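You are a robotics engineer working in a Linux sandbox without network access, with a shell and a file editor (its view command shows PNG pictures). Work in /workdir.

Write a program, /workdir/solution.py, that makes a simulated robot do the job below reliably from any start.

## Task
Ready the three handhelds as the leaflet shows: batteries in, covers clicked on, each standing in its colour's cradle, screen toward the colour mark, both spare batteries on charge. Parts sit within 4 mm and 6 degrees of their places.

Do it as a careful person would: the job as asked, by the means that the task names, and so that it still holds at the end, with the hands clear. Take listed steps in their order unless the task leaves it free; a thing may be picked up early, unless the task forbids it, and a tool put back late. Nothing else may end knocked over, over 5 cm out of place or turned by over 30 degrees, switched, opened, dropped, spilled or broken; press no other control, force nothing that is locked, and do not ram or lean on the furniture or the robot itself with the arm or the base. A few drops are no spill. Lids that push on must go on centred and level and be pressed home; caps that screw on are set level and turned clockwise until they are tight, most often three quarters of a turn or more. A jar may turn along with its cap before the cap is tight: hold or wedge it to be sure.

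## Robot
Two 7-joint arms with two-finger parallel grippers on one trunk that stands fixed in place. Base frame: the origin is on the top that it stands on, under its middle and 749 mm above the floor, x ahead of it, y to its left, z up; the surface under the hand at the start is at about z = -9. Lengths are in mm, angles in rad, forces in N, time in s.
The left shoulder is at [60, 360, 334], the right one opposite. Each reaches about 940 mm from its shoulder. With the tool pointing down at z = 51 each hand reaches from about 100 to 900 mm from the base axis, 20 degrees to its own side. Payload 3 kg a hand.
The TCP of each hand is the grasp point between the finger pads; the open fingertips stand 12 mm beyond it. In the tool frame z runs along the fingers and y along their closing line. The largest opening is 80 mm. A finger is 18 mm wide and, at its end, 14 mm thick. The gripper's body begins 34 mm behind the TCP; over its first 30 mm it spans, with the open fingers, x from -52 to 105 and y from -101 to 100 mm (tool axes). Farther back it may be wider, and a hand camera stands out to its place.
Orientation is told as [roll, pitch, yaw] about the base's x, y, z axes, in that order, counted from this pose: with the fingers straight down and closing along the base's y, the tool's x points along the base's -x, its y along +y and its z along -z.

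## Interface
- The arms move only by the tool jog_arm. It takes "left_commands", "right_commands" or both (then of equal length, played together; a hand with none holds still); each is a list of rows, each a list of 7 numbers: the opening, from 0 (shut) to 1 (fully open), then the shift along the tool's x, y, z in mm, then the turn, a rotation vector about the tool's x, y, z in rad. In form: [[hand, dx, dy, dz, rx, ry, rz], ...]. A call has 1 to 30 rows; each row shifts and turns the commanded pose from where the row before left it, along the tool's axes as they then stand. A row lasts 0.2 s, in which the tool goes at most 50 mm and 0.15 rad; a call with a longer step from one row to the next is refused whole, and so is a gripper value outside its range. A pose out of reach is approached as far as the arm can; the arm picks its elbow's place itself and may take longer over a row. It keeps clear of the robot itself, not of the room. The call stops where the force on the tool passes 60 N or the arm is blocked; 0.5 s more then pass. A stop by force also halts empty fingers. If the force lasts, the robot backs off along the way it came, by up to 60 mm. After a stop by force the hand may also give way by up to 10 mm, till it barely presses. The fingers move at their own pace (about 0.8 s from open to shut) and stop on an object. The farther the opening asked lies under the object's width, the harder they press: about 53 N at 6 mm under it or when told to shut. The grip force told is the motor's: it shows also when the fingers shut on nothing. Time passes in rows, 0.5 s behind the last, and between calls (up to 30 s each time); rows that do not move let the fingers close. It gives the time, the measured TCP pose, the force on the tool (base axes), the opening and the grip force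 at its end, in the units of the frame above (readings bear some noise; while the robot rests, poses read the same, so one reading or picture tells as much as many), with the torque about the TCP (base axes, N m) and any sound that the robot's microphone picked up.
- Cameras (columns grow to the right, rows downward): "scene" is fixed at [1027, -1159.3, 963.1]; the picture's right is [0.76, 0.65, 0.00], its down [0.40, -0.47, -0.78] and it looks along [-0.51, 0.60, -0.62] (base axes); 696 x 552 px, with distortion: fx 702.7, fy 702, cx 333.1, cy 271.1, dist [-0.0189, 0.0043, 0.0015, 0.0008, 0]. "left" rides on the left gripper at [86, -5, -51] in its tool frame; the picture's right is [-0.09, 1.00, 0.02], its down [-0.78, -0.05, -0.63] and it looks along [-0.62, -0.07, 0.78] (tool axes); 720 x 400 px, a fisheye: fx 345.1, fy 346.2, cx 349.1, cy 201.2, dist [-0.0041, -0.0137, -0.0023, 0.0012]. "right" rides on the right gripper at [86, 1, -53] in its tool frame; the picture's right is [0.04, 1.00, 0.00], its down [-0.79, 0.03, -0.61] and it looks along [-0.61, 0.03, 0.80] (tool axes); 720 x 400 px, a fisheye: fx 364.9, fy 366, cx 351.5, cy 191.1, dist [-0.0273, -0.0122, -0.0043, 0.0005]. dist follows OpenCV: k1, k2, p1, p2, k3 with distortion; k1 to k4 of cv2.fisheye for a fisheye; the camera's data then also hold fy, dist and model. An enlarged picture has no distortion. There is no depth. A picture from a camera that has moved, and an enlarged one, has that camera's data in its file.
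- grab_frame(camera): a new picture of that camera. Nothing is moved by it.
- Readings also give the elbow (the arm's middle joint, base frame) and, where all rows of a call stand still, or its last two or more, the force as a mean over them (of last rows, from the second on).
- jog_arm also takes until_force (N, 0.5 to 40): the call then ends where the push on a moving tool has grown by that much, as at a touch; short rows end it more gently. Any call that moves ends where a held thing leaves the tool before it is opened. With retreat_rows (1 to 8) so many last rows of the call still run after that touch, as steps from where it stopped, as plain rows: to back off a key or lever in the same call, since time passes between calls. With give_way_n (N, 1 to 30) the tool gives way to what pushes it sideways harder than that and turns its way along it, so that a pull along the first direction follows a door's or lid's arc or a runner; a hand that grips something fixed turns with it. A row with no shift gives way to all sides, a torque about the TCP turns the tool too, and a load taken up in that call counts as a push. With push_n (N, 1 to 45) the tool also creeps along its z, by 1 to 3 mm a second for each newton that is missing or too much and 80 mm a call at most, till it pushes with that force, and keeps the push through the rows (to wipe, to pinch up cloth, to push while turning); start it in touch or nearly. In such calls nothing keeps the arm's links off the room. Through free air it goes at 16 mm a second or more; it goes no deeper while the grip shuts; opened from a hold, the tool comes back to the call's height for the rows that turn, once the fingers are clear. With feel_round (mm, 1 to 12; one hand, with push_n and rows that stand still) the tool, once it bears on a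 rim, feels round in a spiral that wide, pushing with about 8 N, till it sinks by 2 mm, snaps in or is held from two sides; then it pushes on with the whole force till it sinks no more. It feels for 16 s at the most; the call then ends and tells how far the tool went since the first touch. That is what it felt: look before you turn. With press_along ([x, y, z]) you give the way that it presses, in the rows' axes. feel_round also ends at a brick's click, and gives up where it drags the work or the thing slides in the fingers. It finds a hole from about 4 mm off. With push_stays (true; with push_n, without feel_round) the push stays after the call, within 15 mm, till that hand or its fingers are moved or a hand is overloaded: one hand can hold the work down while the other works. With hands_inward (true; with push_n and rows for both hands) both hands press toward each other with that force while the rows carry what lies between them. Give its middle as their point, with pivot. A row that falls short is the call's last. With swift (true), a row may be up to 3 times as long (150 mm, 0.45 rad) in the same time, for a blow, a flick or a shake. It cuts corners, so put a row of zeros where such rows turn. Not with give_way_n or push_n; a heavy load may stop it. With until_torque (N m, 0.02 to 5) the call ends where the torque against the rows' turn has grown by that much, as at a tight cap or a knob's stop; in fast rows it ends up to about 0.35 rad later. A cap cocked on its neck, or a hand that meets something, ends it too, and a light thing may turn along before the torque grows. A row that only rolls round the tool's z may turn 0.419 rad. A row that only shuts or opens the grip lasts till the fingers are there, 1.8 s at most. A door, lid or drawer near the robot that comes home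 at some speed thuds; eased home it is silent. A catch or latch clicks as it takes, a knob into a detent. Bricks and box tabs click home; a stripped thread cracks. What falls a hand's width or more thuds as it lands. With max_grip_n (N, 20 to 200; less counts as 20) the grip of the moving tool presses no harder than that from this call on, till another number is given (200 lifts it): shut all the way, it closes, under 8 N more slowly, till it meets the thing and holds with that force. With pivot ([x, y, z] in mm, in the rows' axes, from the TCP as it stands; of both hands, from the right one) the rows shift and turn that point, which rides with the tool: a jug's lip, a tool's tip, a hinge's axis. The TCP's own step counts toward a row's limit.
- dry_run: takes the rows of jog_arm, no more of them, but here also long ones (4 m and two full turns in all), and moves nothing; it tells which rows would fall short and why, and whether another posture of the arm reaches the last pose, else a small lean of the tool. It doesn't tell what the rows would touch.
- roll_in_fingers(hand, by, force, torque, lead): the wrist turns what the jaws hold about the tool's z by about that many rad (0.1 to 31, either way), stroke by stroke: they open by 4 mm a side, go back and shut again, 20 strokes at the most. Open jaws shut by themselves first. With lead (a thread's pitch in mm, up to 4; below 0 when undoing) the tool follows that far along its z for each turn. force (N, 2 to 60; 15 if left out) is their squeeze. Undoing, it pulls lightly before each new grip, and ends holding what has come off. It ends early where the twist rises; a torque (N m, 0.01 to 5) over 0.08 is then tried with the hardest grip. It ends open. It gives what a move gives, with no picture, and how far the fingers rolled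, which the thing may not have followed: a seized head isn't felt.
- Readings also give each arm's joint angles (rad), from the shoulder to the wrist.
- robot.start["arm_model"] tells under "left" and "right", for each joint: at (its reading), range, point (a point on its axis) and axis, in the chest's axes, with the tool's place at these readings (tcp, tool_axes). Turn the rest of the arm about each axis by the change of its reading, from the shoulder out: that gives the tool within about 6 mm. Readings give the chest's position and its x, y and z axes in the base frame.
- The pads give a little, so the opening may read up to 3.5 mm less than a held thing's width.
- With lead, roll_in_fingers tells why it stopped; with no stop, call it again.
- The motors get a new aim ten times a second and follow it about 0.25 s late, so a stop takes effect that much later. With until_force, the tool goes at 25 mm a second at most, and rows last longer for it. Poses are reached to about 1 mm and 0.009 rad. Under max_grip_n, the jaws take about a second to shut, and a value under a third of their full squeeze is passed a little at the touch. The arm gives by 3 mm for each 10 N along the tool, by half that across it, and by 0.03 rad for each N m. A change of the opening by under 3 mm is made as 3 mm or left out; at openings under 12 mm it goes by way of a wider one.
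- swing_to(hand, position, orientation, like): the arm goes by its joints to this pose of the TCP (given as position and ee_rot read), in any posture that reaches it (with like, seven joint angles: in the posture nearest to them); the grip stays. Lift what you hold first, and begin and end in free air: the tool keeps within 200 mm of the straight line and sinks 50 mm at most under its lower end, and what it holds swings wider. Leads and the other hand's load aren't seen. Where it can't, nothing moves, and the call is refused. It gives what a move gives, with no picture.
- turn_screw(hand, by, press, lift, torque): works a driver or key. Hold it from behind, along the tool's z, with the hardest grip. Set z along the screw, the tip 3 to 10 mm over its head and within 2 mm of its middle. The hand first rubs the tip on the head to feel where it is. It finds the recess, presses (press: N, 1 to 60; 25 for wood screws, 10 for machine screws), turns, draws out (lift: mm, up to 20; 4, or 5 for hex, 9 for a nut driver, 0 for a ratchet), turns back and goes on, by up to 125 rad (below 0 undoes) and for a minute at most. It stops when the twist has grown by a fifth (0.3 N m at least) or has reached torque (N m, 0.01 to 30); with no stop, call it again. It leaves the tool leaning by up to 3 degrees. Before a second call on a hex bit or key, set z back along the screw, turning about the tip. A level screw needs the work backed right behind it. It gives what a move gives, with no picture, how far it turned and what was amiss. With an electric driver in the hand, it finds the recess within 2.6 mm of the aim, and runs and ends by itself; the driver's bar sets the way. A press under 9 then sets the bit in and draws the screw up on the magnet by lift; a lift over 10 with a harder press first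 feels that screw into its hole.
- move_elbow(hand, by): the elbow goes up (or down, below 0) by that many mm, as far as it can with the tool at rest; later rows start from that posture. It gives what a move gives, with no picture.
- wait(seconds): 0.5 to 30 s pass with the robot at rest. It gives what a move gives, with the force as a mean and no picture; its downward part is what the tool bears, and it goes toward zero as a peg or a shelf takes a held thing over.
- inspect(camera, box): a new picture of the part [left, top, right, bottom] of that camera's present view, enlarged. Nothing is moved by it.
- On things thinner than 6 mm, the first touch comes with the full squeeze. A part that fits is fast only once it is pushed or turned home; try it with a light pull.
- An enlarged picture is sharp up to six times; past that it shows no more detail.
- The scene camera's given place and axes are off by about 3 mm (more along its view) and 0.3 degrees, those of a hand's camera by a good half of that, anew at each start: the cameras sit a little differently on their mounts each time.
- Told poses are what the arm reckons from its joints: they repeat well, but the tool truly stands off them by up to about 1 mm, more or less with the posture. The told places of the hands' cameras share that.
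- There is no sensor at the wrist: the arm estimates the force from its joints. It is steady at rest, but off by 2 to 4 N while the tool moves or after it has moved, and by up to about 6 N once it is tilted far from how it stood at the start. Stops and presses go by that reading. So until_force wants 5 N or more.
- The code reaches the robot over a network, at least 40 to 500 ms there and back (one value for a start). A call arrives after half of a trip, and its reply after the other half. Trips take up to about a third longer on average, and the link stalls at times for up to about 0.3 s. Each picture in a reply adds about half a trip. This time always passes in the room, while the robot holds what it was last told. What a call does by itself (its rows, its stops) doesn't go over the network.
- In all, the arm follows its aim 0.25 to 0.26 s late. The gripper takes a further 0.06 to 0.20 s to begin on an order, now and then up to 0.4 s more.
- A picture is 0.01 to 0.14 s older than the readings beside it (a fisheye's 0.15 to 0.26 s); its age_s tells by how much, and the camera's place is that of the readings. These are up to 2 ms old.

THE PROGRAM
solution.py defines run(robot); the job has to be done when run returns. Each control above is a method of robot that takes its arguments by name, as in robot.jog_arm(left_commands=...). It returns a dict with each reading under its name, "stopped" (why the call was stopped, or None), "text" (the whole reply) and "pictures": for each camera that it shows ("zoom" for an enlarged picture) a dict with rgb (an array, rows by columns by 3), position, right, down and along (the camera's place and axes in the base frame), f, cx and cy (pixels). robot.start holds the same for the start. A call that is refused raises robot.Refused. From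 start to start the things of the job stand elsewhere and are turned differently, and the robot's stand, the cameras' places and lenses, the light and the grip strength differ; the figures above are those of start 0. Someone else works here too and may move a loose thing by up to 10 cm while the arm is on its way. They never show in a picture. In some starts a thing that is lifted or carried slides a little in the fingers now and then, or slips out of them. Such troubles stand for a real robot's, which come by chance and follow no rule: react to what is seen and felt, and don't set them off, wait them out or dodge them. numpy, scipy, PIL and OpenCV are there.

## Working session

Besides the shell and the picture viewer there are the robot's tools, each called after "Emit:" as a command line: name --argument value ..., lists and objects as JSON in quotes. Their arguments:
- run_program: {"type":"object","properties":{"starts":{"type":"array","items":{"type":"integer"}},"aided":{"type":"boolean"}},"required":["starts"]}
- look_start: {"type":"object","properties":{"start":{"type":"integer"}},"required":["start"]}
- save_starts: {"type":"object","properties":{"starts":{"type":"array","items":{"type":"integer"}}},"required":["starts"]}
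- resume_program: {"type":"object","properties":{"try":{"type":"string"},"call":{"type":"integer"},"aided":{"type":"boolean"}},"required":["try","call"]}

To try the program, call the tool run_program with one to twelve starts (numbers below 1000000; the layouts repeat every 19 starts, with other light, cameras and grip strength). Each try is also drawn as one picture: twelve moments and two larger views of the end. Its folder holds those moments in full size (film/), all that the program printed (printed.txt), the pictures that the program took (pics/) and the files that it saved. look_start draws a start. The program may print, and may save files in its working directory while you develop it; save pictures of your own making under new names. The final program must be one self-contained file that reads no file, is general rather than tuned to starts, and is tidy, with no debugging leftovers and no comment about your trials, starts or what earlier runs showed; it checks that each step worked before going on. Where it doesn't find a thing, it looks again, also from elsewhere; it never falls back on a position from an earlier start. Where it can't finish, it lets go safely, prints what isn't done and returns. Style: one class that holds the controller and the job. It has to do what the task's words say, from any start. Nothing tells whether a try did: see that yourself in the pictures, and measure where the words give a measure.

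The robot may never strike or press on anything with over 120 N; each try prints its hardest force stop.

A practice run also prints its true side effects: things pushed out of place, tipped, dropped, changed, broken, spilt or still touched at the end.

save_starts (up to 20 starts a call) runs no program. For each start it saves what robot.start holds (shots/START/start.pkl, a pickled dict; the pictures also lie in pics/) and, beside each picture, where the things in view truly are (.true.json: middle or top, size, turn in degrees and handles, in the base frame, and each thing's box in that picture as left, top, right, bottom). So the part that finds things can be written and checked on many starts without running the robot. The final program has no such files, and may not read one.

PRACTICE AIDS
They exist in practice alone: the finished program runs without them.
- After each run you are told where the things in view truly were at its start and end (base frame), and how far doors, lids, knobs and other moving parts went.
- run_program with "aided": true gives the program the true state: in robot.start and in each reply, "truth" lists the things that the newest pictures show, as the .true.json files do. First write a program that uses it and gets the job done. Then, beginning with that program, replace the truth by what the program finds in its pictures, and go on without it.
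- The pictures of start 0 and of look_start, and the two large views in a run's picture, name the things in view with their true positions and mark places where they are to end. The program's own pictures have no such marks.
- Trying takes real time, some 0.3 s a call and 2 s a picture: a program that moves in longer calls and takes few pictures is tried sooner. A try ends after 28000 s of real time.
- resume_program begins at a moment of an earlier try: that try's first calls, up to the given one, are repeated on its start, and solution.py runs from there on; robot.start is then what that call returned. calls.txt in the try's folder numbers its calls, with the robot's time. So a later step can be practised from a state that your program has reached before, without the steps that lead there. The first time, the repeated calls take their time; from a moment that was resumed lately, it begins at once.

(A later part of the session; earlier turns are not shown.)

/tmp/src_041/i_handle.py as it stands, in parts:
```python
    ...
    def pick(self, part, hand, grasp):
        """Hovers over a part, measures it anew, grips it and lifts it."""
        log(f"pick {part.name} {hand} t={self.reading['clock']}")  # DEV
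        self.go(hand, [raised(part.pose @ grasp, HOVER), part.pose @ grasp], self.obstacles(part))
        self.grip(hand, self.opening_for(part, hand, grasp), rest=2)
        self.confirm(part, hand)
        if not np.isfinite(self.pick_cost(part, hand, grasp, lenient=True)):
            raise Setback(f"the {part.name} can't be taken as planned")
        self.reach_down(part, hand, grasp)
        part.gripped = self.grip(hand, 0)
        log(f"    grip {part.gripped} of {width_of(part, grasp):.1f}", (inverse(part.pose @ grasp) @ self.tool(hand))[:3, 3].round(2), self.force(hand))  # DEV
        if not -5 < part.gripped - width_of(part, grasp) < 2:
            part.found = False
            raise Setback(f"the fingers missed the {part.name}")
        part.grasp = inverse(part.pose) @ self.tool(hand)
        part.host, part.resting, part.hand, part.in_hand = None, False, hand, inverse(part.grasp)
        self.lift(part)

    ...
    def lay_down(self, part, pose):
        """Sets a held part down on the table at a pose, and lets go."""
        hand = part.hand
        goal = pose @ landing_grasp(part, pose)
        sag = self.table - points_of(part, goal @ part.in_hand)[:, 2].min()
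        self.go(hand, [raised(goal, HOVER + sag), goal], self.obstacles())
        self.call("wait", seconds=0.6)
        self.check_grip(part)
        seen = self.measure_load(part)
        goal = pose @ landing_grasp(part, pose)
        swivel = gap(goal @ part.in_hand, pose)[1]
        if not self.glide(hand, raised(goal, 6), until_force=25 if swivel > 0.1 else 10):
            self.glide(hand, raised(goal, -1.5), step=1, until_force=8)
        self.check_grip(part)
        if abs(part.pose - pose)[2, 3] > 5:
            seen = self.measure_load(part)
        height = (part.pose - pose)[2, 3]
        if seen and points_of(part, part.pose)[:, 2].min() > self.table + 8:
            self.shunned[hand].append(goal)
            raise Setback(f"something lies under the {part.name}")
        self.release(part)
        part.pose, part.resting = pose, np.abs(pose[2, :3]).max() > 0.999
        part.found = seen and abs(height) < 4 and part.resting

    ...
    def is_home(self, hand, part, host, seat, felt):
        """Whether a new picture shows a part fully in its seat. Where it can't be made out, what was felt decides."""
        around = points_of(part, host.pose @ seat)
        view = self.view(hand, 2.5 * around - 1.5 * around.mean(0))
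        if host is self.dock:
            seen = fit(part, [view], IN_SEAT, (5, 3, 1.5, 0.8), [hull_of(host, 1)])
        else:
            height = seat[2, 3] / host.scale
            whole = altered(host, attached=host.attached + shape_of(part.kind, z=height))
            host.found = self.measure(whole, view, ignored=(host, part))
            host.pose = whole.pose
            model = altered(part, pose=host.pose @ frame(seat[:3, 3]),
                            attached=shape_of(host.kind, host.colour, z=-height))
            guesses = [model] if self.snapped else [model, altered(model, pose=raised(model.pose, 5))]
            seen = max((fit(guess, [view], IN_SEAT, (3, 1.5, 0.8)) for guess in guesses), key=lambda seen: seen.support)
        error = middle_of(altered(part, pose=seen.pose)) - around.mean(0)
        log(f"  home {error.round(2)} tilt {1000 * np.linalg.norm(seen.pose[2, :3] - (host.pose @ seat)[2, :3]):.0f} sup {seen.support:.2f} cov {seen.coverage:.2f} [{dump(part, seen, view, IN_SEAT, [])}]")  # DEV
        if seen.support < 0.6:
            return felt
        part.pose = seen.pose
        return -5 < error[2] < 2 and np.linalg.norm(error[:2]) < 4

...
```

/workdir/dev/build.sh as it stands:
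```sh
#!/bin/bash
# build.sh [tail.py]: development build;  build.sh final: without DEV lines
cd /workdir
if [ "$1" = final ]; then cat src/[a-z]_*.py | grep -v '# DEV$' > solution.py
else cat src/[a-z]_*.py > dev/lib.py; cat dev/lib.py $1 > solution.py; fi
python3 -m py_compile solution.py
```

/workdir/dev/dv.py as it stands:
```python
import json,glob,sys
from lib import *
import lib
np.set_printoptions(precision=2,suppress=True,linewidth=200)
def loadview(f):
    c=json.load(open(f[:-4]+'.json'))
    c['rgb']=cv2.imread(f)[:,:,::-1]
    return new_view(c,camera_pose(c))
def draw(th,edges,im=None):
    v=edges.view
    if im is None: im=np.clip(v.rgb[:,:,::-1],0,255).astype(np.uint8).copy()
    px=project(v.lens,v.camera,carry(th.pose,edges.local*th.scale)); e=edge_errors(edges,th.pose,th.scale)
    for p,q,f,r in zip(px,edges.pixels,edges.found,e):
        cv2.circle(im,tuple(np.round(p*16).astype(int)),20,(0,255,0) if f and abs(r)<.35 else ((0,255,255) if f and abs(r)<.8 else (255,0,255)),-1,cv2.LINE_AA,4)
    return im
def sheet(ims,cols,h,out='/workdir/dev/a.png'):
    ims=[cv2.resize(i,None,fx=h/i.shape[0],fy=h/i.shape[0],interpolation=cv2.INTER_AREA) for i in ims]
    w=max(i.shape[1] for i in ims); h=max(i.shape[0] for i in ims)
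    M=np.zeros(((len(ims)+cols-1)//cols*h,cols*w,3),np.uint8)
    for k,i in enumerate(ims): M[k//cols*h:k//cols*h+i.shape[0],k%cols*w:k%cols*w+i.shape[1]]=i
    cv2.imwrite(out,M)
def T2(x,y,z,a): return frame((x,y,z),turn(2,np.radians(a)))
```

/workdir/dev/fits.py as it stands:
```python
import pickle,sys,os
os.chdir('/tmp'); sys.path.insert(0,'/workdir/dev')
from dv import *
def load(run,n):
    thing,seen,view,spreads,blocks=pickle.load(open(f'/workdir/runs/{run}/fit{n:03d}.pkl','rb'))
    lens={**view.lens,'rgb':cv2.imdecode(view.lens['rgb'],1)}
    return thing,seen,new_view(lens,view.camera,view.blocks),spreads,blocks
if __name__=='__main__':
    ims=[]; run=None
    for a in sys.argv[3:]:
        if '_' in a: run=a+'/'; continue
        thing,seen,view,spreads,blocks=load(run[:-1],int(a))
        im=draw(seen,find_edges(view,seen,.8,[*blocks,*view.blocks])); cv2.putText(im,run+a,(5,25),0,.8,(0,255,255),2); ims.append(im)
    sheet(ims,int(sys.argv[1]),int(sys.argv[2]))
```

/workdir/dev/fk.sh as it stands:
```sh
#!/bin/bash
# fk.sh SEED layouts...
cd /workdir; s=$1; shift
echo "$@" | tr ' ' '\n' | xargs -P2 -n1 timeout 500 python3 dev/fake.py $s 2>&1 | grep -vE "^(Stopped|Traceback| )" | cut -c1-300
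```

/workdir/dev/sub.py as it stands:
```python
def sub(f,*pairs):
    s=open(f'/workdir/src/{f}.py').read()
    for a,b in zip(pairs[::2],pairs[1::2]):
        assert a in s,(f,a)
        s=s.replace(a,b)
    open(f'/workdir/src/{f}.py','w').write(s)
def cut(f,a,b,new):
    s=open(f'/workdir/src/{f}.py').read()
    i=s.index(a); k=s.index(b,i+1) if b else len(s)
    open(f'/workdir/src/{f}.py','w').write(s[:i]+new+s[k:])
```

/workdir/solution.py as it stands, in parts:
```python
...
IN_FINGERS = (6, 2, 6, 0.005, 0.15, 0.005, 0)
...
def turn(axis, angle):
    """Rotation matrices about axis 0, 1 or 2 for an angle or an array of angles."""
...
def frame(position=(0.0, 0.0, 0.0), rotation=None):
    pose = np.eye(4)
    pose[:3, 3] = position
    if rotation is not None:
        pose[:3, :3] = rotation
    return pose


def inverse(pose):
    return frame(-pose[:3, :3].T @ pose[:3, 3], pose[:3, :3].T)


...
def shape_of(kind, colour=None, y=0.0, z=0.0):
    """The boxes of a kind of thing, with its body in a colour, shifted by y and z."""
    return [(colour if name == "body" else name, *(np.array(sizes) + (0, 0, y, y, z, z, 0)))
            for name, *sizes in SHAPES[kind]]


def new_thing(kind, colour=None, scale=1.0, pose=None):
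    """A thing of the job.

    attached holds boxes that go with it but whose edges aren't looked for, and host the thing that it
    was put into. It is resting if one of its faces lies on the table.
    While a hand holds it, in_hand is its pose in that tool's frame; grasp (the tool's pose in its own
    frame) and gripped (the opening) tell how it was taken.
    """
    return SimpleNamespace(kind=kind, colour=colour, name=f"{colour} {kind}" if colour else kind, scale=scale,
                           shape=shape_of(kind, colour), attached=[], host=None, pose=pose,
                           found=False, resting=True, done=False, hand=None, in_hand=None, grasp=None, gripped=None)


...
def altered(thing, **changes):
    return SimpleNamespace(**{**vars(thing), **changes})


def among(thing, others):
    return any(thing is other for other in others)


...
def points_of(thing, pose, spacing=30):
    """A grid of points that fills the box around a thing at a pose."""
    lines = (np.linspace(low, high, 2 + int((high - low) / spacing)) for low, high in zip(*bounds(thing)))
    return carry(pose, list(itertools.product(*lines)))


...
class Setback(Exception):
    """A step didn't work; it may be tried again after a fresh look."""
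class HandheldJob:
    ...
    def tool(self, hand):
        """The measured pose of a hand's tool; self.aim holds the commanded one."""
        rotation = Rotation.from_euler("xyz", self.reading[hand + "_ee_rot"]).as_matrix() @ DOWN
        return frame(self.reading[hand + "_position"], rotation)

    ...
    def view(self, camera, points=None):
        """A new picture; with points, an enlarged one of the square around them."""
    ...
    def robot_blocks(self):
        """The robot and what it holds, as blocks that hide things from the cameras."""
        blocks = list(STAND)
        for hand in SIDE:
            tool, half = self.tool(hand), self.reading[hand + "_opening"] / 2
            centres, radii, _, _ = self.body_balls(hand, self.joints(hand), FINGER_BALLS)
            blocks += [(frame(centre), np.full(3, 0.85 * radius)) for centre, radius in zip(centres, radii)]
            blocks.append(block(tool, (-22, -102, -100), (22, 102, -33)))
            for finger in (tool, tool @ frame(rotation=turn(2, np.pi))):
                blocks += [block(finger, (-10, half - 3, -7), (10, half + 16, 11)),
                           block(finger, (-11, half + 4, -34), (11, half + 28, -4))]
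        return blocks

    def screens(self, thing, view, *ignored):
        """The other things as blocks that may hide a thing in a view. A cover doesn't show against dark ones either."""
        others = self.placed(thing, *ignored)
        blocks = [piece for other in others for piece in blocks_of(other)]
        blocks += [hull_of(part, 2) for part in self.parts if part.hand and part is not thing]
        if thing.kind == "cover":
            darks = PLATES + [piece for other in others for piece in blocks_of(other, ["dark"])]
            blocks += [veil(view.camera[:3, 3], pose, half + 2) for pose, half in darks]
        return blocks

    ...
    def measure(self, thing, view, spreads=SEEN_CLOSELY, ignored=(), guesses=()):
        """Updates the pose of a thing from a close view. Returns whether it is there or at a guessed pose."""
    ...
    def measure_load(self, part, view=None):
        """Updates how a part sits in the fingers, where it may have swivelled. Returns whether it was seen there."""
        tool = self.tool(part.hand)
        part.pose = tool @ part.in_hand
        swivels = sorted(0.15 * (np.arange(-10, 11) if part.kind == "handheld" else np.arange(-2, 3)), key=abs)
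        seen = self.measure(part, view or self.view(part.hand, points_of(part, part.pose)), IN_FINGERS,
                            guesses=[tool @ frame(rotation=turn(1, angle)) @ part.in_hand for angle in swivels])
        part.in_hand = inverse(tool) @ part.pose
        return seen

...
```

```bash
cd /workdir && n=$(grep -n -m1 "isn't home" runs/043_start188/log.txt | cut -d: -f1); sed -n "$((n-18)),$((n+52))p" runs/043_start188/log.txt | grep -v -E "^search|lower|spot" | cut -c1-125
```

```text
    grip 50.0 of 50.3 [ 0.   -0.04  0.17] [0.  1.2 0.3]
insert cover t=270.8
  see cover d [-0.42  0.05 -0.1 ] r [ 1. -0. -1.] sup 0.98 cov 0.66 [19]
  see yellow handheld d [-0.11 -0.31  0.9 ] r [0. 0. 6.] sup 0.98 cov 0.47 [20]
    in [ 0.36 -0.61  0.66] [ 0.5 -0.3  1.3]
    press [ 0.5 -0.8 -0.1] [-0.9  2.  11.4] False
    press [ 0.4 -0.7 -0.8] [-0.9  6.1 46.6] False
    on top 1.6
  see yellow handheld d [ 0.6  -4.14 -0.78] r [ 0.  0. 21.] sup 0.93 cov 1.00 [21]
  home [-3.31 -2.03 -2.16] tilt 2 sup 0.23 cov 1.00 [22]
    press [ 0.1 -0.8 -0.1] [-3.7 17.2 50.4] False
    on top -3.7
  see yellow handheld d [ 0.28 -0.03 -0.2 ] r [ 0.  0. -0.] sup 0.94 cov 1.00 [23]
  home [1.16 0.13 1.32] tilt 9 sup 0.25 cov 1.00 [24]
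SETBACK the cover isn't home
choose cost 1.95 ("the yellow handheld's cover", 'left', array([ 204., -129.,   14.]))
pick cover left t=329.5
  see cover d [ 0.01 -0.36  0.07] r [ 1.  5. 25.] sup 0.54 cov 0.53 [25]
SETBACK the fingers don't get down beside the cover
choose cost 1.85 ("the yellow handheld's cover", 'left', array([ 204., -129.,   15.]))
pick cover left t=341.2
  see cover d [-0.53  0.25 -0.27] r [ 0. -4. -2.] sup 0.51 cov 0.53 [26]
SETBACK the fingers don't get down beside the cover
choose cost 4.55 ("the red handheld's cover", 'right', array([ 204., -129.,   14.]))
pick cover right t=356.7
  see cover d [ 0.69  0.72 -0.89] r [ 5.  6. 91.] sup 0.36 cov 0.41 [27]
SETBACK the cover or a part near it has been moved
  examine cover [ 249. -109.    7.] up [0.04 0.24 0.97] resting False sup 0.96 cov 0.81 [28]
relocate cover left [ 247. -109.] -> [ 419. -272.] cost 2.30
pick cover left t=383.6
  see cover d [-0.19  2.23 -0.6 ] r [51. 33. -9.] sup 0.75 cov 0.75 [29]
    grip 72.4 of 72.5 [-0.22  0.11 -0.16] [0.7 0.4 1. ]
  see cover d [-0.49  0.78 -0.16] r [ 2. -2.  0.] sup 0.99 cov 0.77 [30]
choose cost 2.23 ("the red handheld's cover", 'left', array([ 419., -272.,   -1.]))
pick cover left t=426.3
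  see cover d [-2.36 -0.27 -0.19] r [ 0.  0. -0.] sup 1.00 cov 1.00 [31]
    grip 50.0 of 50.3 [ 0.35  0.45 -0.34] [1.1 1.  0.1]
insert cover t=440.6
  see cover d [ 0.35  0.75 -0.  ] r [-0. -4.  1.] sup 0.89 cov 0.65 [32]
  see red handheld d [-2.09 -0.22 -0.08] r [ 0.  0. -3.] sup 0.98 cov 0.63 [33]
    in [ 0.03 -0.49  1.44] [ 1.1  0.6 -1.1]
    press [ 0.2 -0.8 -0.5] [-1.8  5.2 19.1] False
    t=452.8 jog_arm ['heard: snap']
  see red handheld d [-0.15 -2.9  -0.1 ] r [ 0.  0. -0.] sup 0.99 cov 1.00 [34]
  home [-0.14 -2.88  0.5 ] tilt 1 sup 0.99 cov 1.00 [35]
choose cost inf None
relocate cover left [199. 500.] -> [289. 351.] cost 5.20
pick cover left t=457.3
  see cover d [1.67 1.32 0.01] r [0. 0. 2.] sup 1.00 cov 1.00 [36]
    grip 50.4 of 50.3 [-0.48 -0.06 -0.04] [ 2.  -0.1  0.9]
  see cover d [ 0.21 -0.03 -0.55] r [ 0. -1.  3.] sup 1.00 cov 0.68 [37]
choose cost 3.20 ("the blue handheld's cover", 'right', array([289., 351.,  -1.]))
pick cover right t=496.3
  see cover d [-0.88 -0.13  0.22] r [0. 0. 5.] sup 1.00 cov 1.00 [38]
    grip 50.0 of 50.3 [0.14 0.03 0.47] [0.  1.7 1. ]
insert cover t=515.7
  see cover d [-0.12 -0.6  -0.47] r [-0.  2.  0.] sup 0.90 cov 0.40 [39]
```

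```bash
cd /workdir; python3 dev/fits.py 4 360 043_start188 20 22 24 28
```

```text
(no output)
```

View /workdir/dev/a.png

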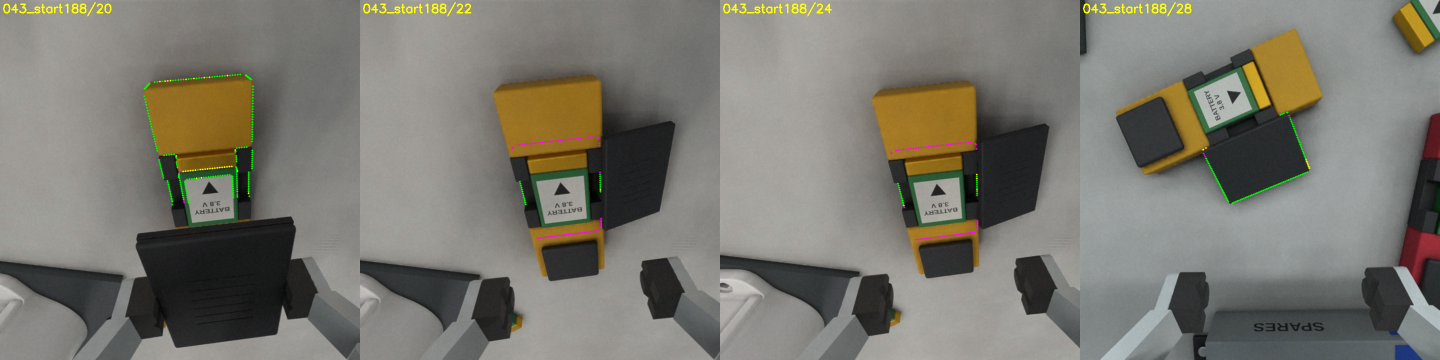

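```bash
cd /workdir && grep -H "^  home" runs/03[5-9]_*/log.txt runs/04*/log.txt | sed -E 's/^runs\/([^\/]*)\/log.txt:.*sup ([0-9.]+) cov ([0-9.]+) \[([0-9]+)\]/\2 \3 \1 \4/' | sort -n | awk 'NR<=8{print} END{print NR, "checks"}'; grep -h -B1 "on top" runs/04[13]_*/log.txt | grep "press" | grep True | sed -E 's/.*\] \[(.*)\] True/\1/' | awk '{print int($3)}' | sort -n | tail -5 | tr '\n' ' '; grep -E "^insert cover|press|on top" runs/043_start188/log.txt | sed -n '16,26p' | cut -c1-90
```

```text
0.23 1.00 043_start188 22
0.25 1.00 043_start188 24
0.50 0.62 043_start196 59
0.73 0.65 041_start167 40
0.73 0.68 035_start123 58
0.74 0.70 038_start148 41
0.75 0.66 040_start155 45
0.75 0.71 037_start142 60
907 checks
38 39 40 40 43 insert cover t=515.7
    press [0.4 0.4 3.1] [-0.9 -3.1 11.1] False
    press [-0.2 -0.  -9.4] [-3.1 -6.3 31.2] True
    on top -11.8
    press [ 0.3 -0.3 -0. ] [0.5 0.7 0.8] True
    on top 0.8
insert cover t=661.1
    press [-0.5  0.3 -0.2] [-0.5  1.7 12.1] False
    press [ 0.1 -0.  -1.2] [-1.1  0.6 14.4] True
    on top 0.4
    press [ 0.1 -0.7  2.2] [ 2.8  0.4 12.8] False
```

```bash
cd /workdir && grep -A17 "^insert cover t=515.7" runs/043_start188/log.txt | cut -c1-120; python3 dev/fits.py 4 360 043_start188 40 42 44; grep -h "on top" runs/04[13]_*/log.txt | awk '{if ($3>2||$3<-1) print}'
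```

```text
insert cover t=515.7
  see cover d [-0.12 -0.6  -0.47] r [-0.  2.  0.] sup 0.90 cov 0.40 [39]
  see blue handheld d [-0.36  0.27  0.3 ] r [ 0.  0. -5.] sup 0.92 cov 0.68 [40]
    lower [-0.18 -0.72 -0.32] [-0.  0. -2.]
    in [0.53 0.29 1.14] [-0.3 -0.7  6.1]
    press [0.4 0.4 3.1] [-0.9 -3.1 11.1] False
    lower [ 0.27 -0.05 -0.42] [-0.  0. -0.]
    t=547.8 jog_arm ['heard: snap']
    press [-0.2 -0.  -9.4] [-3.1 -6.3 31.2] True
    on top -11.8
  see blue handheld d [  0.24 -14.66  -0.14] r [ 0.  0. 53.] sup 1.00 cov 1.00 [41]
  home [ -6.75 -13.01   0.25] tilt 4 sup 1.00 cov 1.00 [42]
    lower [-0.07  0.05  0.14] [ 1.  2. -2.]
    press [ 0.3 -0.3 -0. ] [0.5 0.7 0.8] True
    on top 0.8
choose cost inf None
relocate cover left [ -1. 178.] -> [291. 306.] cost 7.88
pick cover left t=564.0
    on top -3.7
    on top -11.8
```

View /workdir/dev/a.png

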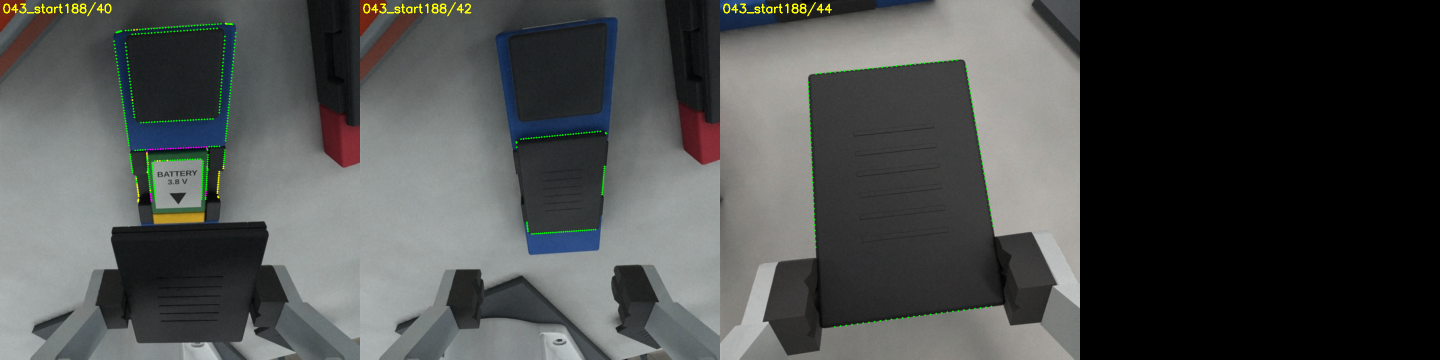

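```bash
cd /workdir && grep -E "^insert|see .* handheld|    in |press|on top|home" runs/043_start188/log.txt | sed -n '1,24p' | cut -c1-100; python3 dev/fits.py 2 640 043_start188 20 40
```

```text
insert battery t=105.7
  see yellow handheld d [-0.85 -0.44 -0.04] r [ 0.  0. -0.] sup 1.00 cov 0.54 [5]
    in [ 0.37 -0.38  3.09] [ 0.6 -0.5 -1.9]
    press [ 0.2 -0.3 -0.5] [0.3 2.4 8.8] False
    press [ 1.1 -0.9 -2. ] [-2.3 12.1 45.6] False
    on top 0.8
  see yellow handheld d [-0.26 -0.11 -0.09] r [ 0.  0. -2.] sup 0.97 cov 1.00 [6]
  home [-0.08  0.12  1.16] tilt 15 sup 0.99 cov 1.00 [7]
insert battery t=165.0
  see red handheld d [ 1.08  1.01 -0.17] r [ 0.  0. -3.] sup 1.00 cov 0.55 [10]
    in [0.34 1.39 1.44] [-1.5 -0.5  8.2]
    press [0.2 1.5 2.4] [ 0.9 -2.8 11.8] False
  see red handheld d [-0.06 -0.02  0.32] r [0. 0. 1.] sup 0.85 cov 1.00 [11]
  home [0.45 0.46 1.03] tilt 9 sup 0.99 cov 1.00 [12]
insert battery t=203.0
  see blue handheld d [-0.85  1.01 -0.05] r [ 0.  0. -4.] sup 0.98 cov 0.79 [15]
    in [0.01 0.59 6.06] [-0.5  1.2 -1.6]
    press [ 0.2  0.6 -0.1] [ 0.3 -0.4  6.6] False
    press [ 0.1  1.  -5.7] [-1.1 -6.4 43.6] False
    on top 1.0
  see blue handheld d [-0.68  0.57 -0.13] r [0. 0. 1.] sup 0.91 cov 0.95 [16]
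  home [-0.03  1.32  0.53] tilt 6 sup 0.98 cov 1.00 [17]
insert cover t=270.8
  see yellow handheld d [-0.11 -0.31  0.9 ] r [0. 0. 6.] sup 0.98 cov 0.47 [20]
```

View /workdir/dev/a.png

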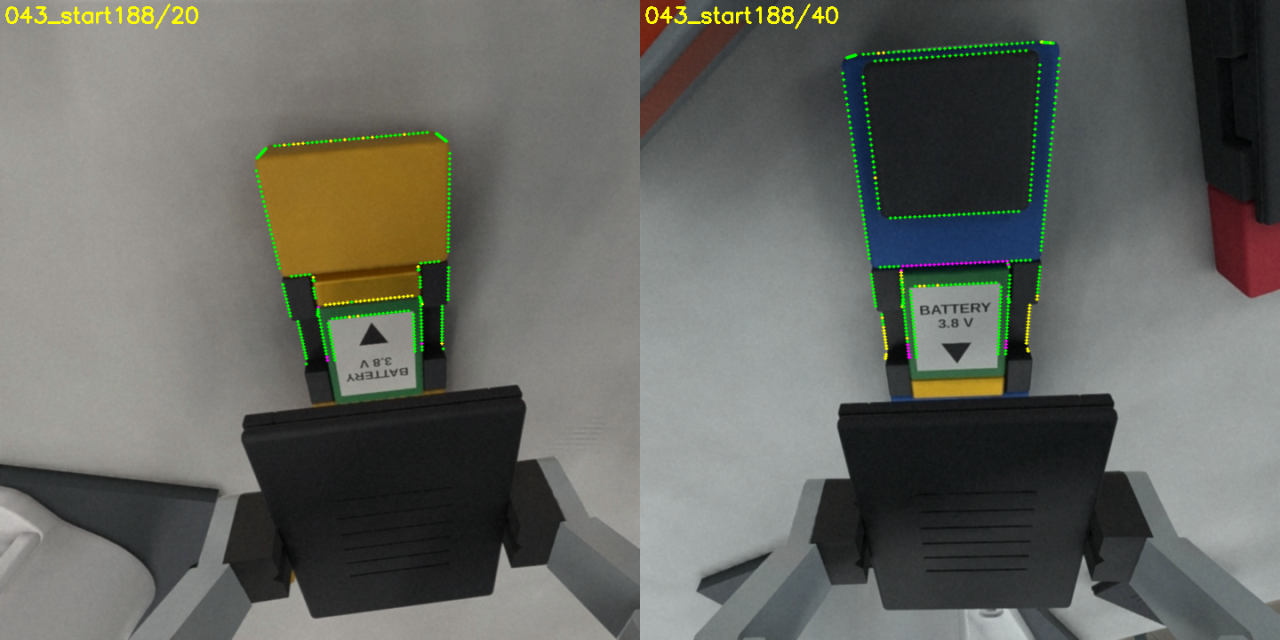

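```bash
cd /workdir && grep -c "balked" src/i_handle.py; rm -rf /tmp/src_043; cp -r src /tmp/src_043; python3 - <<'E'
exec(open('dev/sub.py').read())
sub('g_look', '''for part in self.parts if part.hand and part is not thing]''', '''for part in self.parts if part.hand and not among(part, (thing, *ignored))]''',
'''        tool = self.tool(part.hand)
        part.pose = tool @ part.in_hand
        swivels''', '''        tool = self.tool(part.hand)
        whole = altered(part, pose=tool @ part.in_hand, shape=part.shape + part.attached, attached=[])
        swivels''',
'''        seen = self.measure(part, view or self.view(part.hand, points_of(part, part.pose)), IN_FINGERS,
                            guesses=[tool @ frame(rotation=turn(1, angle)) @ part.in_hand for angle in swivels])
        part.in_hand = inverse(tool) @ part.pose
''', '''        seen = self.measure(whole, view or self.view(part.hand, points_of(whole, whole.pose)), IN_FINGERS, (part,),
                            [tool @ frame(rotation=turn(1, angle)) @ part.in_hand for angle in swivels])
        part.pose, part.in_hand = whole.pose, inverse(tool) @ whole.pose
''')
sub('i_handle', '''        if seen and points_of(part, part.pose)[:, 2].min() > self.table + 8:
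            self.shunned[hand].append(goal)
''', '''        if seen and points_of(part, part.pose)[:, 2].min() > self.table + 8 and not part.balked:
            part.balked = True
            self.shunned[hand].append(goal)
''',
'''        part.grasp = inverse(part.pose) @ self.tool(hand)
''', '''        part.grasp, part.balked = inverse(part.pose) @ self.tool(hand), False
''',
'''        if seen.support < 0.6:
            return felt
''', '''        if seen.support < 0.35 and seen.coverage > 0.5 and not felt:
            part.host, part.found = None, False
            raise Setback(f"the {part.name} isn't in its seat")
        if seen.support < 0.6:
            return felt
''')
sub('e_things', '''    frame) and gripped (the opening) tell how it was taken.
''', '''    frame) and gripped (the opening) tell how it was taken, and balked whether it has since stopped short of the table.
''', '''shape=shape_of(kind, colour), attached=[], host=None, pose=pose,
                           found=False, resting=True, done=False, hand=None, in_hand=None, grasp=None, gripped=None)''',
'''shape=shape_of(kind, colour), attached=[], host=None, pose=pose, found=False, resting=True,
                           done=False, hand=None, in_hand=None, grasp=None, gripped=None, balked=False)''')
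E
dev/build.sh; grep -v "# DEV" solution.py | awk 'length>120' | wc -l; python3 -c "import ast;ast.parse(open('solution.py').read())"; grep -n -B2 -A6 "seen.support < 0.35 and" src/i_handle.py | grep -v DEV | cut -c1-120
```

```text
0
0
218-        error = middle_of(altered(part, pose=seen.pose)) - around.mean(0)
220:        if seen.support < 0.35 and seen.coverage > 0.5 and not felt:
221-            part.host, part.found = None, False
222-            raise Setback(f"the {part.name} isn't in its seat")
223-        if seen.support < 0.6:
224-            return felt
225-        part.pose = seen.pose
226-        return -5 < error[2] < 2 and np.linalg.norm(error[:2]) < 4
```

```bash
cd /workdir && python3 - <<'E'
exec(open('dev/sub.py').read())
sub('i_handle', 'seen.coverage > 0.5 and not felt:', 'seen.coverage > 0.5 and not (felt or self.snapped):')
sub('g_look', 'The robot and what it holds, as blocks', 'The robot, as blocks')
E
dev/build.sh; python3 -c "import ast;ast.parse(open('solution.py').read())"; timeout 500 dev/fk.sh 0 9 2>&1 | tail -3 | cut -c1-200
```

```text
9 54s left 0 maxpick 3.2 rcov rcov rred rblu []
```

Emit:
run_program --starts '[199,200,201,202,203,204,205,206,207,208,209,210]'

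```text
start 199: the program ran to its end; ended at 955 s after 536 calls; force stops 0; side effects: none; picture: runs/044_start199/film.png
truly, at the start (base frame, mm): red handheld middle [232.0, 133.0, 13.0], turned 45.0 degrees; battery middle [302.0, -199.0, 6.0], turned -161.0 degrees; yellow handheld middle [231.0, 4.0, 13.0], turned -98.0 degrees; battery middle [443.0, -413.0, 6.0], turned -28.0 degrees; blue handheld middle [206.0, -103.0, 13.0], turned 94.0 degrees; battery middle [211.0, -186.0, 6.0], turned -16.0 degrees; battery middle [473.0, 286.0, 6.0], turned -51.0 degrees; battery middle [298.0, -298.0, 6.0], turned 47.0 degrees; battery cover middle [229.0, 324.0, 7.0], turned -33.0 degrees; battery cover middle [254.0, 411.0, 7.0], turned -19.0 degrees; battery cover middle [305.0, -411.0, 7.0], turned 160.0 degrees; leaflet middle [663.0, -32.0, 137.0], turned -93.0 degrees
truly, at the end (base frame, mm): red handheld middle [421.0, 146.0, 86.0], turned 83.0 degrees; battery middle [389.0, -97.0, 38.0], turned 83.0 degrees; yellow handheld middle [411.0, 60.0, 86.0], turned 83.0 degrees; blue handheld middle [401.0, -26.0, 86.0], turned 83.0 degrees; battery middle [382.0, -155.0, 38.0], turned 83.0 degrees; battery cover middle [408.0, -27.0, 75.0], turned -97.0 degrees
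Trying again, as the battery or a part near it has been moved.
Trying again, as the yellow handheld isn't in the fingers.

start 200: the program ran to its end; ended at 1124 s after 572 calls; force stops 0; side effects: none; picture: runs/044_start200/film.png
truly, at the start (base frame, mm): red handheld middle [290.0, -175.0, 5.0], turned 91.0 degrees; battery middle [309.0, -491.0, -2.0], turned 1.0 degrees; yellow handheld middle [284.0, -370.0, 5.0], turned 82.0 degrees; battery middle [380.0, -687.0, -2.0], turned -18.0 degrees; blue handheld middle [203.0, -269.0, 5.0], turned 100.0 degrees; battery middle [270.0, 47.0, -2.0], turned -139.0 degrees; battery middle [97.0, -44.0, -2.0], turned 0.0 degrees; battery middle [208.0, -458.0, -2.0], turned 99.0 degrees; battery cover middle [419.0, -630.0, -1.0], turned 64.0 degrees; battery cover middle [439.0, 11.0, -1.0], turned 140.0 degrees; battery cover middle [184.0, -565.0, -1.0], turned 132.0 degrees; leaflet middle [658.0, -320.0, 130.0], turned -100.0 degrees
truly, at the end (base frame, mm): red handheld middle [416.0, -123.0, 77.0], turned 89.0 degrees; yellow handheld middle [415.0, -209.0, 77.0], turned 89.0 degrees; blue handheld middle [413.0, -295.0, 77.0], turned 89.0 degrees; battery middle [408.0, -367.0, 30.0], turned 89.0 degrees; battery middle [407.0, -424.0, 30.0], turned 89.0 degrees; battery cover middle [423.0, -123.0, 67.0], turned 89.0 degrees; battery cover middle [419.0, -295.0, 67.0], turned 89.0 degrees; battery cover middle [422.0, -209.0, 67.0], turned 89.0 degrees
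Trying again, as the battery can't go in as it is held.
Trying again, as the battery can't go in as it is held.
Trying again, as the battery can't go in as it is held.
Trying again, as the cover or a part near it has been moved.
Trying again, as the yellow handheld isn't in the fingers.

start 201: the program ran to its end; ended at 764 s after 484 calls; force stops 0; side effects: none; picture: runs/044_start201/film.png
truly, at the start (base frame, mm): red handheld middle [394.0, 584.0, 14.0], turned 171.0 degrees; battery middle [79.0, 480.0, 6.0], turned -121.0 degrees; yellow handheld middle [246.0, 307.0, 14.0], turned 172.0 degrees; battery middle [318.0, -124.0, 6.0], turned -86.0 degrees; blue handheld middle [179.0, 66.0, 14.0], turned 173.0 degrees; battery middle [338.0, 402.0, 6.0], turned -161.0 degrees; battery middle [300.0, 94.0, 6.0], turned -81.0 degrees; battery middle [532.0, -27.0, 6.0], turned 79.0 degrees; battery cover middle [358.0, -215.0, 7.0], turned -138.0 degrees; battery cover middle [246.0, 440.0, 7.0], turned -86.0 degrees; battery cover middle [348.0, -12.0, 7.0], turned 58.0 degrees; leaflet middle [650.0, 310.0, 135.0], turned -106.0 degrees
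truly, at the end (base frame, mm): red handheld middle [450.0, 398.0, 95.0], turned 87.0 degrees; battery middle [435.0, 125.0, 42.0], turned -93.0 degrees; yellow handheld middle [446.0, 302.0, 95.0], turned 87.0 degrees; blue handheld middle [441.0, 206.0, 95.0], turned 87.0 degrees; battery middle [432.0, 61.0, 42.0], turned -93.0 degrees; battery cover middle [458.0, 398.0, 83.0], turned 87.0 degrees; battery cover middle [449.0, 206.0, 83.0], turned -93.0 degrees
Trying again, as no hand gets at the parts.

start 202: the program ran to its end; ended at 817 s after 421 calls; force stops 0; side effects: none; picture: runs/044_start202/film.png
truly, at the start (base frame, mm): red handheld middle [208.0, 226.0, 10.0], turned 131.0 degrees; battery middle [452.0, -205.0, 2.0], turned 73.0 degrees; yellow handheld middle [294.0, -124.0, 10.0], turned -74.0 degrees; battery middle [84.0, -223.0, 2.0], turned 0.0 degrees; blue handheld middle [305.0, 9.0, 10.0], turned -96.0 degrees; battery middle [231.0, -227.0, 2.0], turned 144.0 degrees; battery middle [378.0, 523.0, 2.0], turned 71.0 degrees; battery middle [320.0, 317.0, 2.0], turned 103.0 degrees; battery cover middle [543.0, -291.0, 3.0], turned 19.0 degrees; battery cover middle [170.0, 476.0, 3.0], turned 168.0 degrees; battery cover middle [330.0, -290.0, 3.0], turned -61.0 degrees; leaflet middle [682.0, -2.0, 121.0], turned -85.0 degrees
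truly, at the end (base frame, mm): red handheld middle [417.0, 229.0, 86.0], turned 97.0 degrees; yellow handheld middle [429.0, 139.0, 86.0], turned 97.0 degrees; battery middle [446.0, -26.0, 36.0], turned -83.0 degrees; blue handheld middle [439.0, 48.0, 86.0], turned 97.0 degrees; battery middle [453.0, -87.0, 36.0], turned 97.0 degrees; battery middle [421.0, 230.0, 74.0], turned 97.0 degrees; battery cover middle [447.0, 49.0, 75.0], turned -83.0 degrees; battery cover middle [424.0, 230.0, 75.0], turned 97.0 degrees; battery cover middle [436.0, 140.0, 75.0], turned 97.0 degrees

start 203: the program ran to its end; ended at 958 s after 479 calls; force stops 0; side effects: none; picture: runs/044_start203/film.png
truly, at the start (base frame, mm): red handheld middle [291.0, -164.0, 14.0], turned -105.0 degrees; battery middle [465.0, -377.0, 5.0], turned -135.0 degrees; yellow handheld middle [267.0, 14.0, 14.0], turned 71.0 degrees; battery middle [319.0, -340.0, 5.0], turned -65.0 degrees; blue handheld middle [168.0, 206.0, 14.0], turned 135.0 degrees; battery middle [210.0, -278.0, 5.0], turned -13.0 degrees; battery middle [113.0, -231.0, 5.0], turned 105.0 degrees; battery middle [412.0, -297.0, 5.0], turned -121.0 degrees; battery cover middle [300.0, 252.0, 6.0], turned 174.0 degrees; battery cover middle [257.0, 386.0, 6.0], turned -155.0 degrees; battery cover middle [365.0, 426.0, 6.0], turned -156.0 degrees; leaflet middle [616.0, -102.0, 128.0], turned -96.0 degrees
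truly, at the end (base frame, mm): red handheld middle [456.0, 172.0, 95.0], turned 85.0 degrees; yellow handheld middle [448.0, 75.0, 95.0], turned 86.0 degrees; blue handheld middle [441.0, -22.0, 95.0], turned 85.0 degrees; battery middle [426.0, -168.0, 42.0], turned -95.0 degrees; battery middle [431.0, -103.0, 42.0], turned -95.0 degrees; battery cover middle [448.0, -23.0, 83.0], turned -95.0 degrees

start 204: the program ran to its end; ended at 1234 s after 642 calls; force stops 0; side effects: none; picture: runs/044_start204/film.png
truly, at the start (base frame, mm): red handheld middle [248.0, 383.0, 12.0], turned 99.0 degrees; battery middle [199.0, 490.0, 4.0], turned 119.0 degrees; yellow handheld middle [54.0, 143.0, 12.0], turned 121.0 degrees; battery middle [248.0, 83.0, 4.0], turned -42.0 degrees; blue handheld middle [244.0, 298.0, 12.0], turned -75.0 degrees; battery middle [106.0, -35.0, 4.0], turned -66.0 degrees; battery middle [212.0, -135.0, 4.0], turned 168.0 degrees; battery middle [286.0, -44.0, 4.0], turned -158.0 degrees; battery cover middle [397.0, -99.0, 5.0], turned -40.0 degrees; battery cover middle [364.0, 643.0, 5.0], turned 124.0 degrees; battery cover middle [79.0, 564.0, 5.0], turned 34.0 degrees; leaflet middle [559.0, 310.0, 141.0], turned -90.0 degrees
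truly, at the end (base frame, mm): red handheld middle [387.0, 449.0, 93.0], turned 90.0 degrees; battery middle [386.0, 112.0, 40.0], turned 90.0 degrees; yellow handheld middle [388.0, 353.0, 93.0], turned 91.0 degrees; blue handheld middle [388.0, 257.0, 93.0], turned 90.0 degrees; battery middle [386.0, 176.0, 40.0], turned -90.0 degrees; battery middle [392.0, 449.0, 80.0], turned 90.0 degrees; battery cover middle [395.0, 353.0, 80.0], turned -89.0 degrees; battery cover middle [395.0, 449.0, 80.0], turned 90.0 degrees; battery cover middle [395.0, 257.0, 80.0], turned 90.0 degrees
Trying again, as the right arm was stopped on its way.
Trying again, as the right arm finds no clear way.
Trying again, as the battery isn't in the fingers.
Trying again, as the battery isn't in the fingers.
Trying again, as the left arm was stopped on its way.
Trying again, as the left arm was stopped on its way.

start 205: the program ran to its end; ended at 906 s after 533 calls; force stops 0; side effects: none; picture: runs/044_start205/film.png
truly, at the start (base frame, mm): red handheld middle [248.0, 15.0, 5.0], turned -104.0 degrees; battery middle [350.0, 391.0, -3.0], turned -150.0 degrees; yellow handheld middle [247.0, 258.0, 5.0], turned -85.0 degrees; battery middle [348.0, -223.0, -3.0], turned -32.0 degrees; blue handheld middle [182.0, 125.0, 5.0], turned -84.0 degrees; battery middle [200.0, -115.0, -3.0], turned 128.0 degrees; battery middle [476.0, -207.0, -3.0], turned 149.0 degrees; battery middle [173.0, 595.0, -3.0], turned -107.0 degrees; battery cover middle [310.0, 120.0, -2.0], turned -162.0 degrees; battery cover middle [236.0, 418.0, -2.0], turned -7.0 degrees; battery cover middle [353.0, -101.0, -2.0], turned -179.0 degrees; leaflet middle [682.0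, 250.0, 119.0], turned -84.0 degrees
truly, at the end (base frame, mm): red handheld middle [420.0, 292.0, 82.0], turned 90.0 degrees; battery middle [416.0, 33.0, 32.0], turned 90.0 degrees; yellow handheld middle [419.0, 201.0, 82.0], turned 90.0 degrees; blue handheld middle [420.0, 110.0, 82.0], turned 90.0 degrees; battery middle [416.0, -27.0, 32.0], turned 90.0 degrees; battery cover middle [427.0, 110.0, 70.0], turned 90.0 degrees; battery cover middle [426.0, 201.0, 70.0], turned -90.0 degrees; battery cover middle [427.0, 292.0, 70.0], turned -90.0 degrees
Trying again, as the cover isn't in the fingers.
Trying again, as the red handheld isn't in the fingers.

start 206: the program ran to its end; ended at 920 s after 521 calls; force stops 0; side effects: none; picture: runs/044_start206/film.png
truly, at the start (base frame, mm): red handheld middle [143.0, 217.0, 13.0], turned -89.0 degrees; battery middle [108.0, -187.0, 5.0], turned -163.0 degrees; yellow handheld middle [214.0, 83.0, 13.0], turned 67.0 degrees; battery middle [287.0, -135.0, 5.0], turned -47.0 degrees; blue handheld middle [135.0, -41.0, 13.0], turned 99.0 degrees; battery middle [-14.0, -216.0, 5.0], turned -4.0 degrees; battery middle [464.0, -234.0, 5.0], turned -9.0 degrees; battery middle [366.0, -212.0, 5.0], turned -121.0 degrees; battery cover middle [394.0, 298.0, 6.0], turned -117.0 degrees; battery cover middle [254.0, 294.0, 6.0], turned 55.0 degrees; battery cover middle [321.0, 465.0, 6.0], turned -171.0 degrees; leaflet middle [611.0, 66.0, 131.0], turned -89.0 degrees
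truly, at the end (base frame, mm): red handheld middle [410.0, 201.0, 86.0], turned 83.0 degrees; battery middle [370.0, -101.0, 38.0], turned 83.0 degrees; yellow handheld middle [400.0, 115.0, 86.0], turned 83.0 degrees; blue handheld middle [389.0, 29.0, 86.0], turned 83.0 degrees; battery middle [377.0, -43.0, 38.0], turned 83.0 degrees; battery cover middle [417.0, 200.0, 75.0], turned 83.0 degrees; battery cover middle [396.0, 28.0, 75.0], turned 83.0 degrees
Trying again, as the cover or a part near it has been moved.

start 207: the program ran to its end; ended at 907 s after 475 calls; force stops 0; side effects: none; picture: runs/044_start207/film.png
truly, at the start (base frame, mm): red handheld middle [290.0, 53.0, 6.0], turned -98.0 degrees; battery middle [392.0, 326.0, -2.0], turned -146.0 degrees; yellow handheld middle [209.0, -139.0, 6.0], turned -157.0 degrees; battery middle [275.0, -307.0, -2.0], turned -75.0 degrees; blue handheld middle [267.0, 175.0, 6.0], turned -119.0 degrees; battery middle [495.0, -204.0, -2.0], turned 13.0 degrees; battery middle [128.0, 33.0, -2.0], turned 36.0 degrees; battery middle [183.0, -333.0, -2.0], turned 54.0 degrees; battery cover middle [0.0, 180.0, -1.0], turned 111.0 degrees; battery cover middle [200.0, 501.0, -1.0], turned 99.0 degrees; battery cover middle [458.0, -287.0, -1.0], turned 84.0 degrees; leaflet middle [614.0, 90.0, 128.0], turned -96.0 degrees
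truly, at the end (base frame, mm): red handheld middle [407.0, 210.0, 83.0], turned 93.0 degrees; yellow handheld middle [412.0, 119.0, 83.0], turned 94.0 degrees; blue handheld middle [418.0, 29.0, 83.0], turned 93.0 degrees; battery middle [424.0, -109.0, 33.0], turned -86.0 degrees; battery middle [420.0, -48.0, 33.0], turned -87.0 degrees; battery cover middle [425.0, 29.0, 71.0], turned 93.0 degrees; battery cover middle [419.0, 120.0, 71.0], turned -86.0 degrees

start 208: the program ran to its end; ended at 981 s after 490 calls; force stops 0; side effects: none; picture: runs/044_start208/film.png
truly, at the start (base frame, mm): red handheld middle [244.0, 321.0, 11.0], turned 142.0 degrees; battery middle [152.0, 646.0, 3.0], turned 88.0 degrees; yellow handheld middle [256.0, 85.0, 11.0], turned 114.0 degrees; battery middle [97.0, 47.0, 3.0], turned 107.0 degrees; blue handheld middle [283.0, 210.0, 11.0], turned -77.0 degrees; battery middle [231.0, -189.0, 3.0], turned 138.0 degrees; battery middle [107.0, 244.0, 3.0], turned 167.0 degrees; battery middle [301.0, -98.0, 3.0], turned -151.0 degrees; battery cover middle [386.0, -198.0, 4.0], turned -76.0 degrees; battery cover middle [244.0, 520.0, 4.0], turned -62.0 degrees; battery cover middle [88.0, -195.0, 4.0], turned 145.0 degrees; leaflet middle [586.0, 239.0, 120.0], turned -92.0 degrees
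truly, at the end (base frame, mm): red handheld middle [391.0, 352.0, 83.0], turned 96.0 degrees; yellow handheld middle [399.0, 267.0, 83.0], turned 96.0 degrees; battery middle [412.0, 109.0, 36.0], turned -85.0 degrees; blue handheld middle [407.0, 181.0, 83.0], turned 95.0 degrees; battery middle [417.0, 52.0, 36.0], turned -85.0 degrees; battery cover middle [406.0, 268.0, 72.0], turned -84.0 degrees; battery cover middle [398.0, 353.0, 72.0], turned 96.0 degrees; battery cover middle [413.0, 182.0, 72.0], turned -85.0 degrees

start 209: the program ran to its end; ended at 854 s after 528 calls; force stops 0; side effects: none; picture: runs/044_start209/film.png
truly, at the start (base frame, mm): red handheld middle [411.0, -348.0, 6.0], turned -58.0 degrees; battery middle [388.0, -506.0, -2.0], turned 132.0 degrees; yellow handheld middle [236.0, -224.0, 6.0], turned -26.0 degrees; battery middle [640.0, -433.0, -2.0], turned -71.0 degrees; blue handheld middle [268.0, -464.0, 6.0], turned -114.0 degrees; battery middle [596.0, -549.0, -2.0], turned 39.0 degrees; battery middle [123.0, 83.0, -2.0], turned 132.0 degrees; battery middle [485.0, -533.0, -2.0], turned -34.0 degrees; battery cover middle [493.0, -624.0, -2.0], turned 21.0 degrees; battery cover middle [209.0, -92.0, -2.0], turned -60.0 degrees; battery cover middle [130.0, -210.0, -2.0], turned 148.0 degrees; leaflet middle [544.0, 58.0, 129.0], turned -34.0 degrees
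truly, at the end (base frame, mm): red handheld middle [353.0, -74.0, 83.0], turned 130.0 degrees; battery middle [518.0, -274.0, 32.0], turned 131.0 degrees; yellow handheld middle [412.0, -143.0, 83.0], turned 130.0 degrees; blue handheld middle [471.0, -214.0, 83.0], turned 130.0 degrees; battery middle [558.0, -321.0, 32.0], turned 131.0 degrees; battery cover middle [476.0, -209.0, 71.0], turned -50.0 degrees; battery cover middle [418.0, -139.0, 71.0], turned 130.0 degrees; battery cover middle [358.0, -69.0, 71.0], turned -50.0 degrees
Trying again, as the battery can't go in as it is held.
Trying again, as the battery can't go in as it is held.
Trying again, as the battery can't go in as it is held.
Trying again, as the battery can't go in as it is held.
Trying again, as the battery can't go in as it is held.
Trying again, as the battery can't go in as it is held.

start 210: the program ran to its end; ended at 1076 s after 616 calls; force stops 0; side effects: none; picture: runs/044_start210/film.png
truly, at the start (base frame, mm): red handheld middle [301.0, -186.0, 8.0], turned 89.0 degrees; battery middle [255.0, -102.0, -1.0], turned 44.0 degrees; yellow handheld middle [280.0, 11.0, 8.0], turned -74.0 degrees; battery middle [325.0, -399.0, -1.0], turned 36.0 degrees; blue handheld middle [248.0, -274.0, 8.0], turned 83.0 degrees; battery middle [437.0, -641.0, -1.0], turned 16.0 degrees; battery middle [454.0, -522.0, -1.0], turned 26.0 degrees; battery middle [403.0, 219.0, -1.0], turned 124.0 degrees; battery cover middle [132.0, 219.0, 0.0], turned 101.0 degrees; battery cover middle [112.0, 70.0, 0.0], turned 59.0 degrees; battery cover middle [362.0, -522.0, 0.0], turned -166.0 degrees; leaflet middle [629.0, -261.0, 125.0], turned -79.0 degrees
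truly, at the end (base frame, mm): red handheld middle [421.0, 6.0, 89.0], turned 93.0 degrees; yellow handheld middle [425.0, -90.0, 89.0], turned 92.0 degrees; battery middle [433.0, -330.0, 36.0], turned -87.0 degrees; blue handheld middle [429.0, -186.0, 89.0], turned 92.0 degrees; battery middle [431.0, -267.0, 36.0], turned -87.0 degrees; battery cover middle [437.0, -186.0, 76.0], turned 92.0 degrees; battery cover middle [429.0, 7.0, 76.0], turned 93.0 degrees; battery cover middle [433.0, -90.0, 76.0], turned -88.0 degrees
Trying again, as the right arm was stopped on its way.
Trying again, as the battery isn't in the fingers.
Trying again, as the cover or a part near it has been moved.
```

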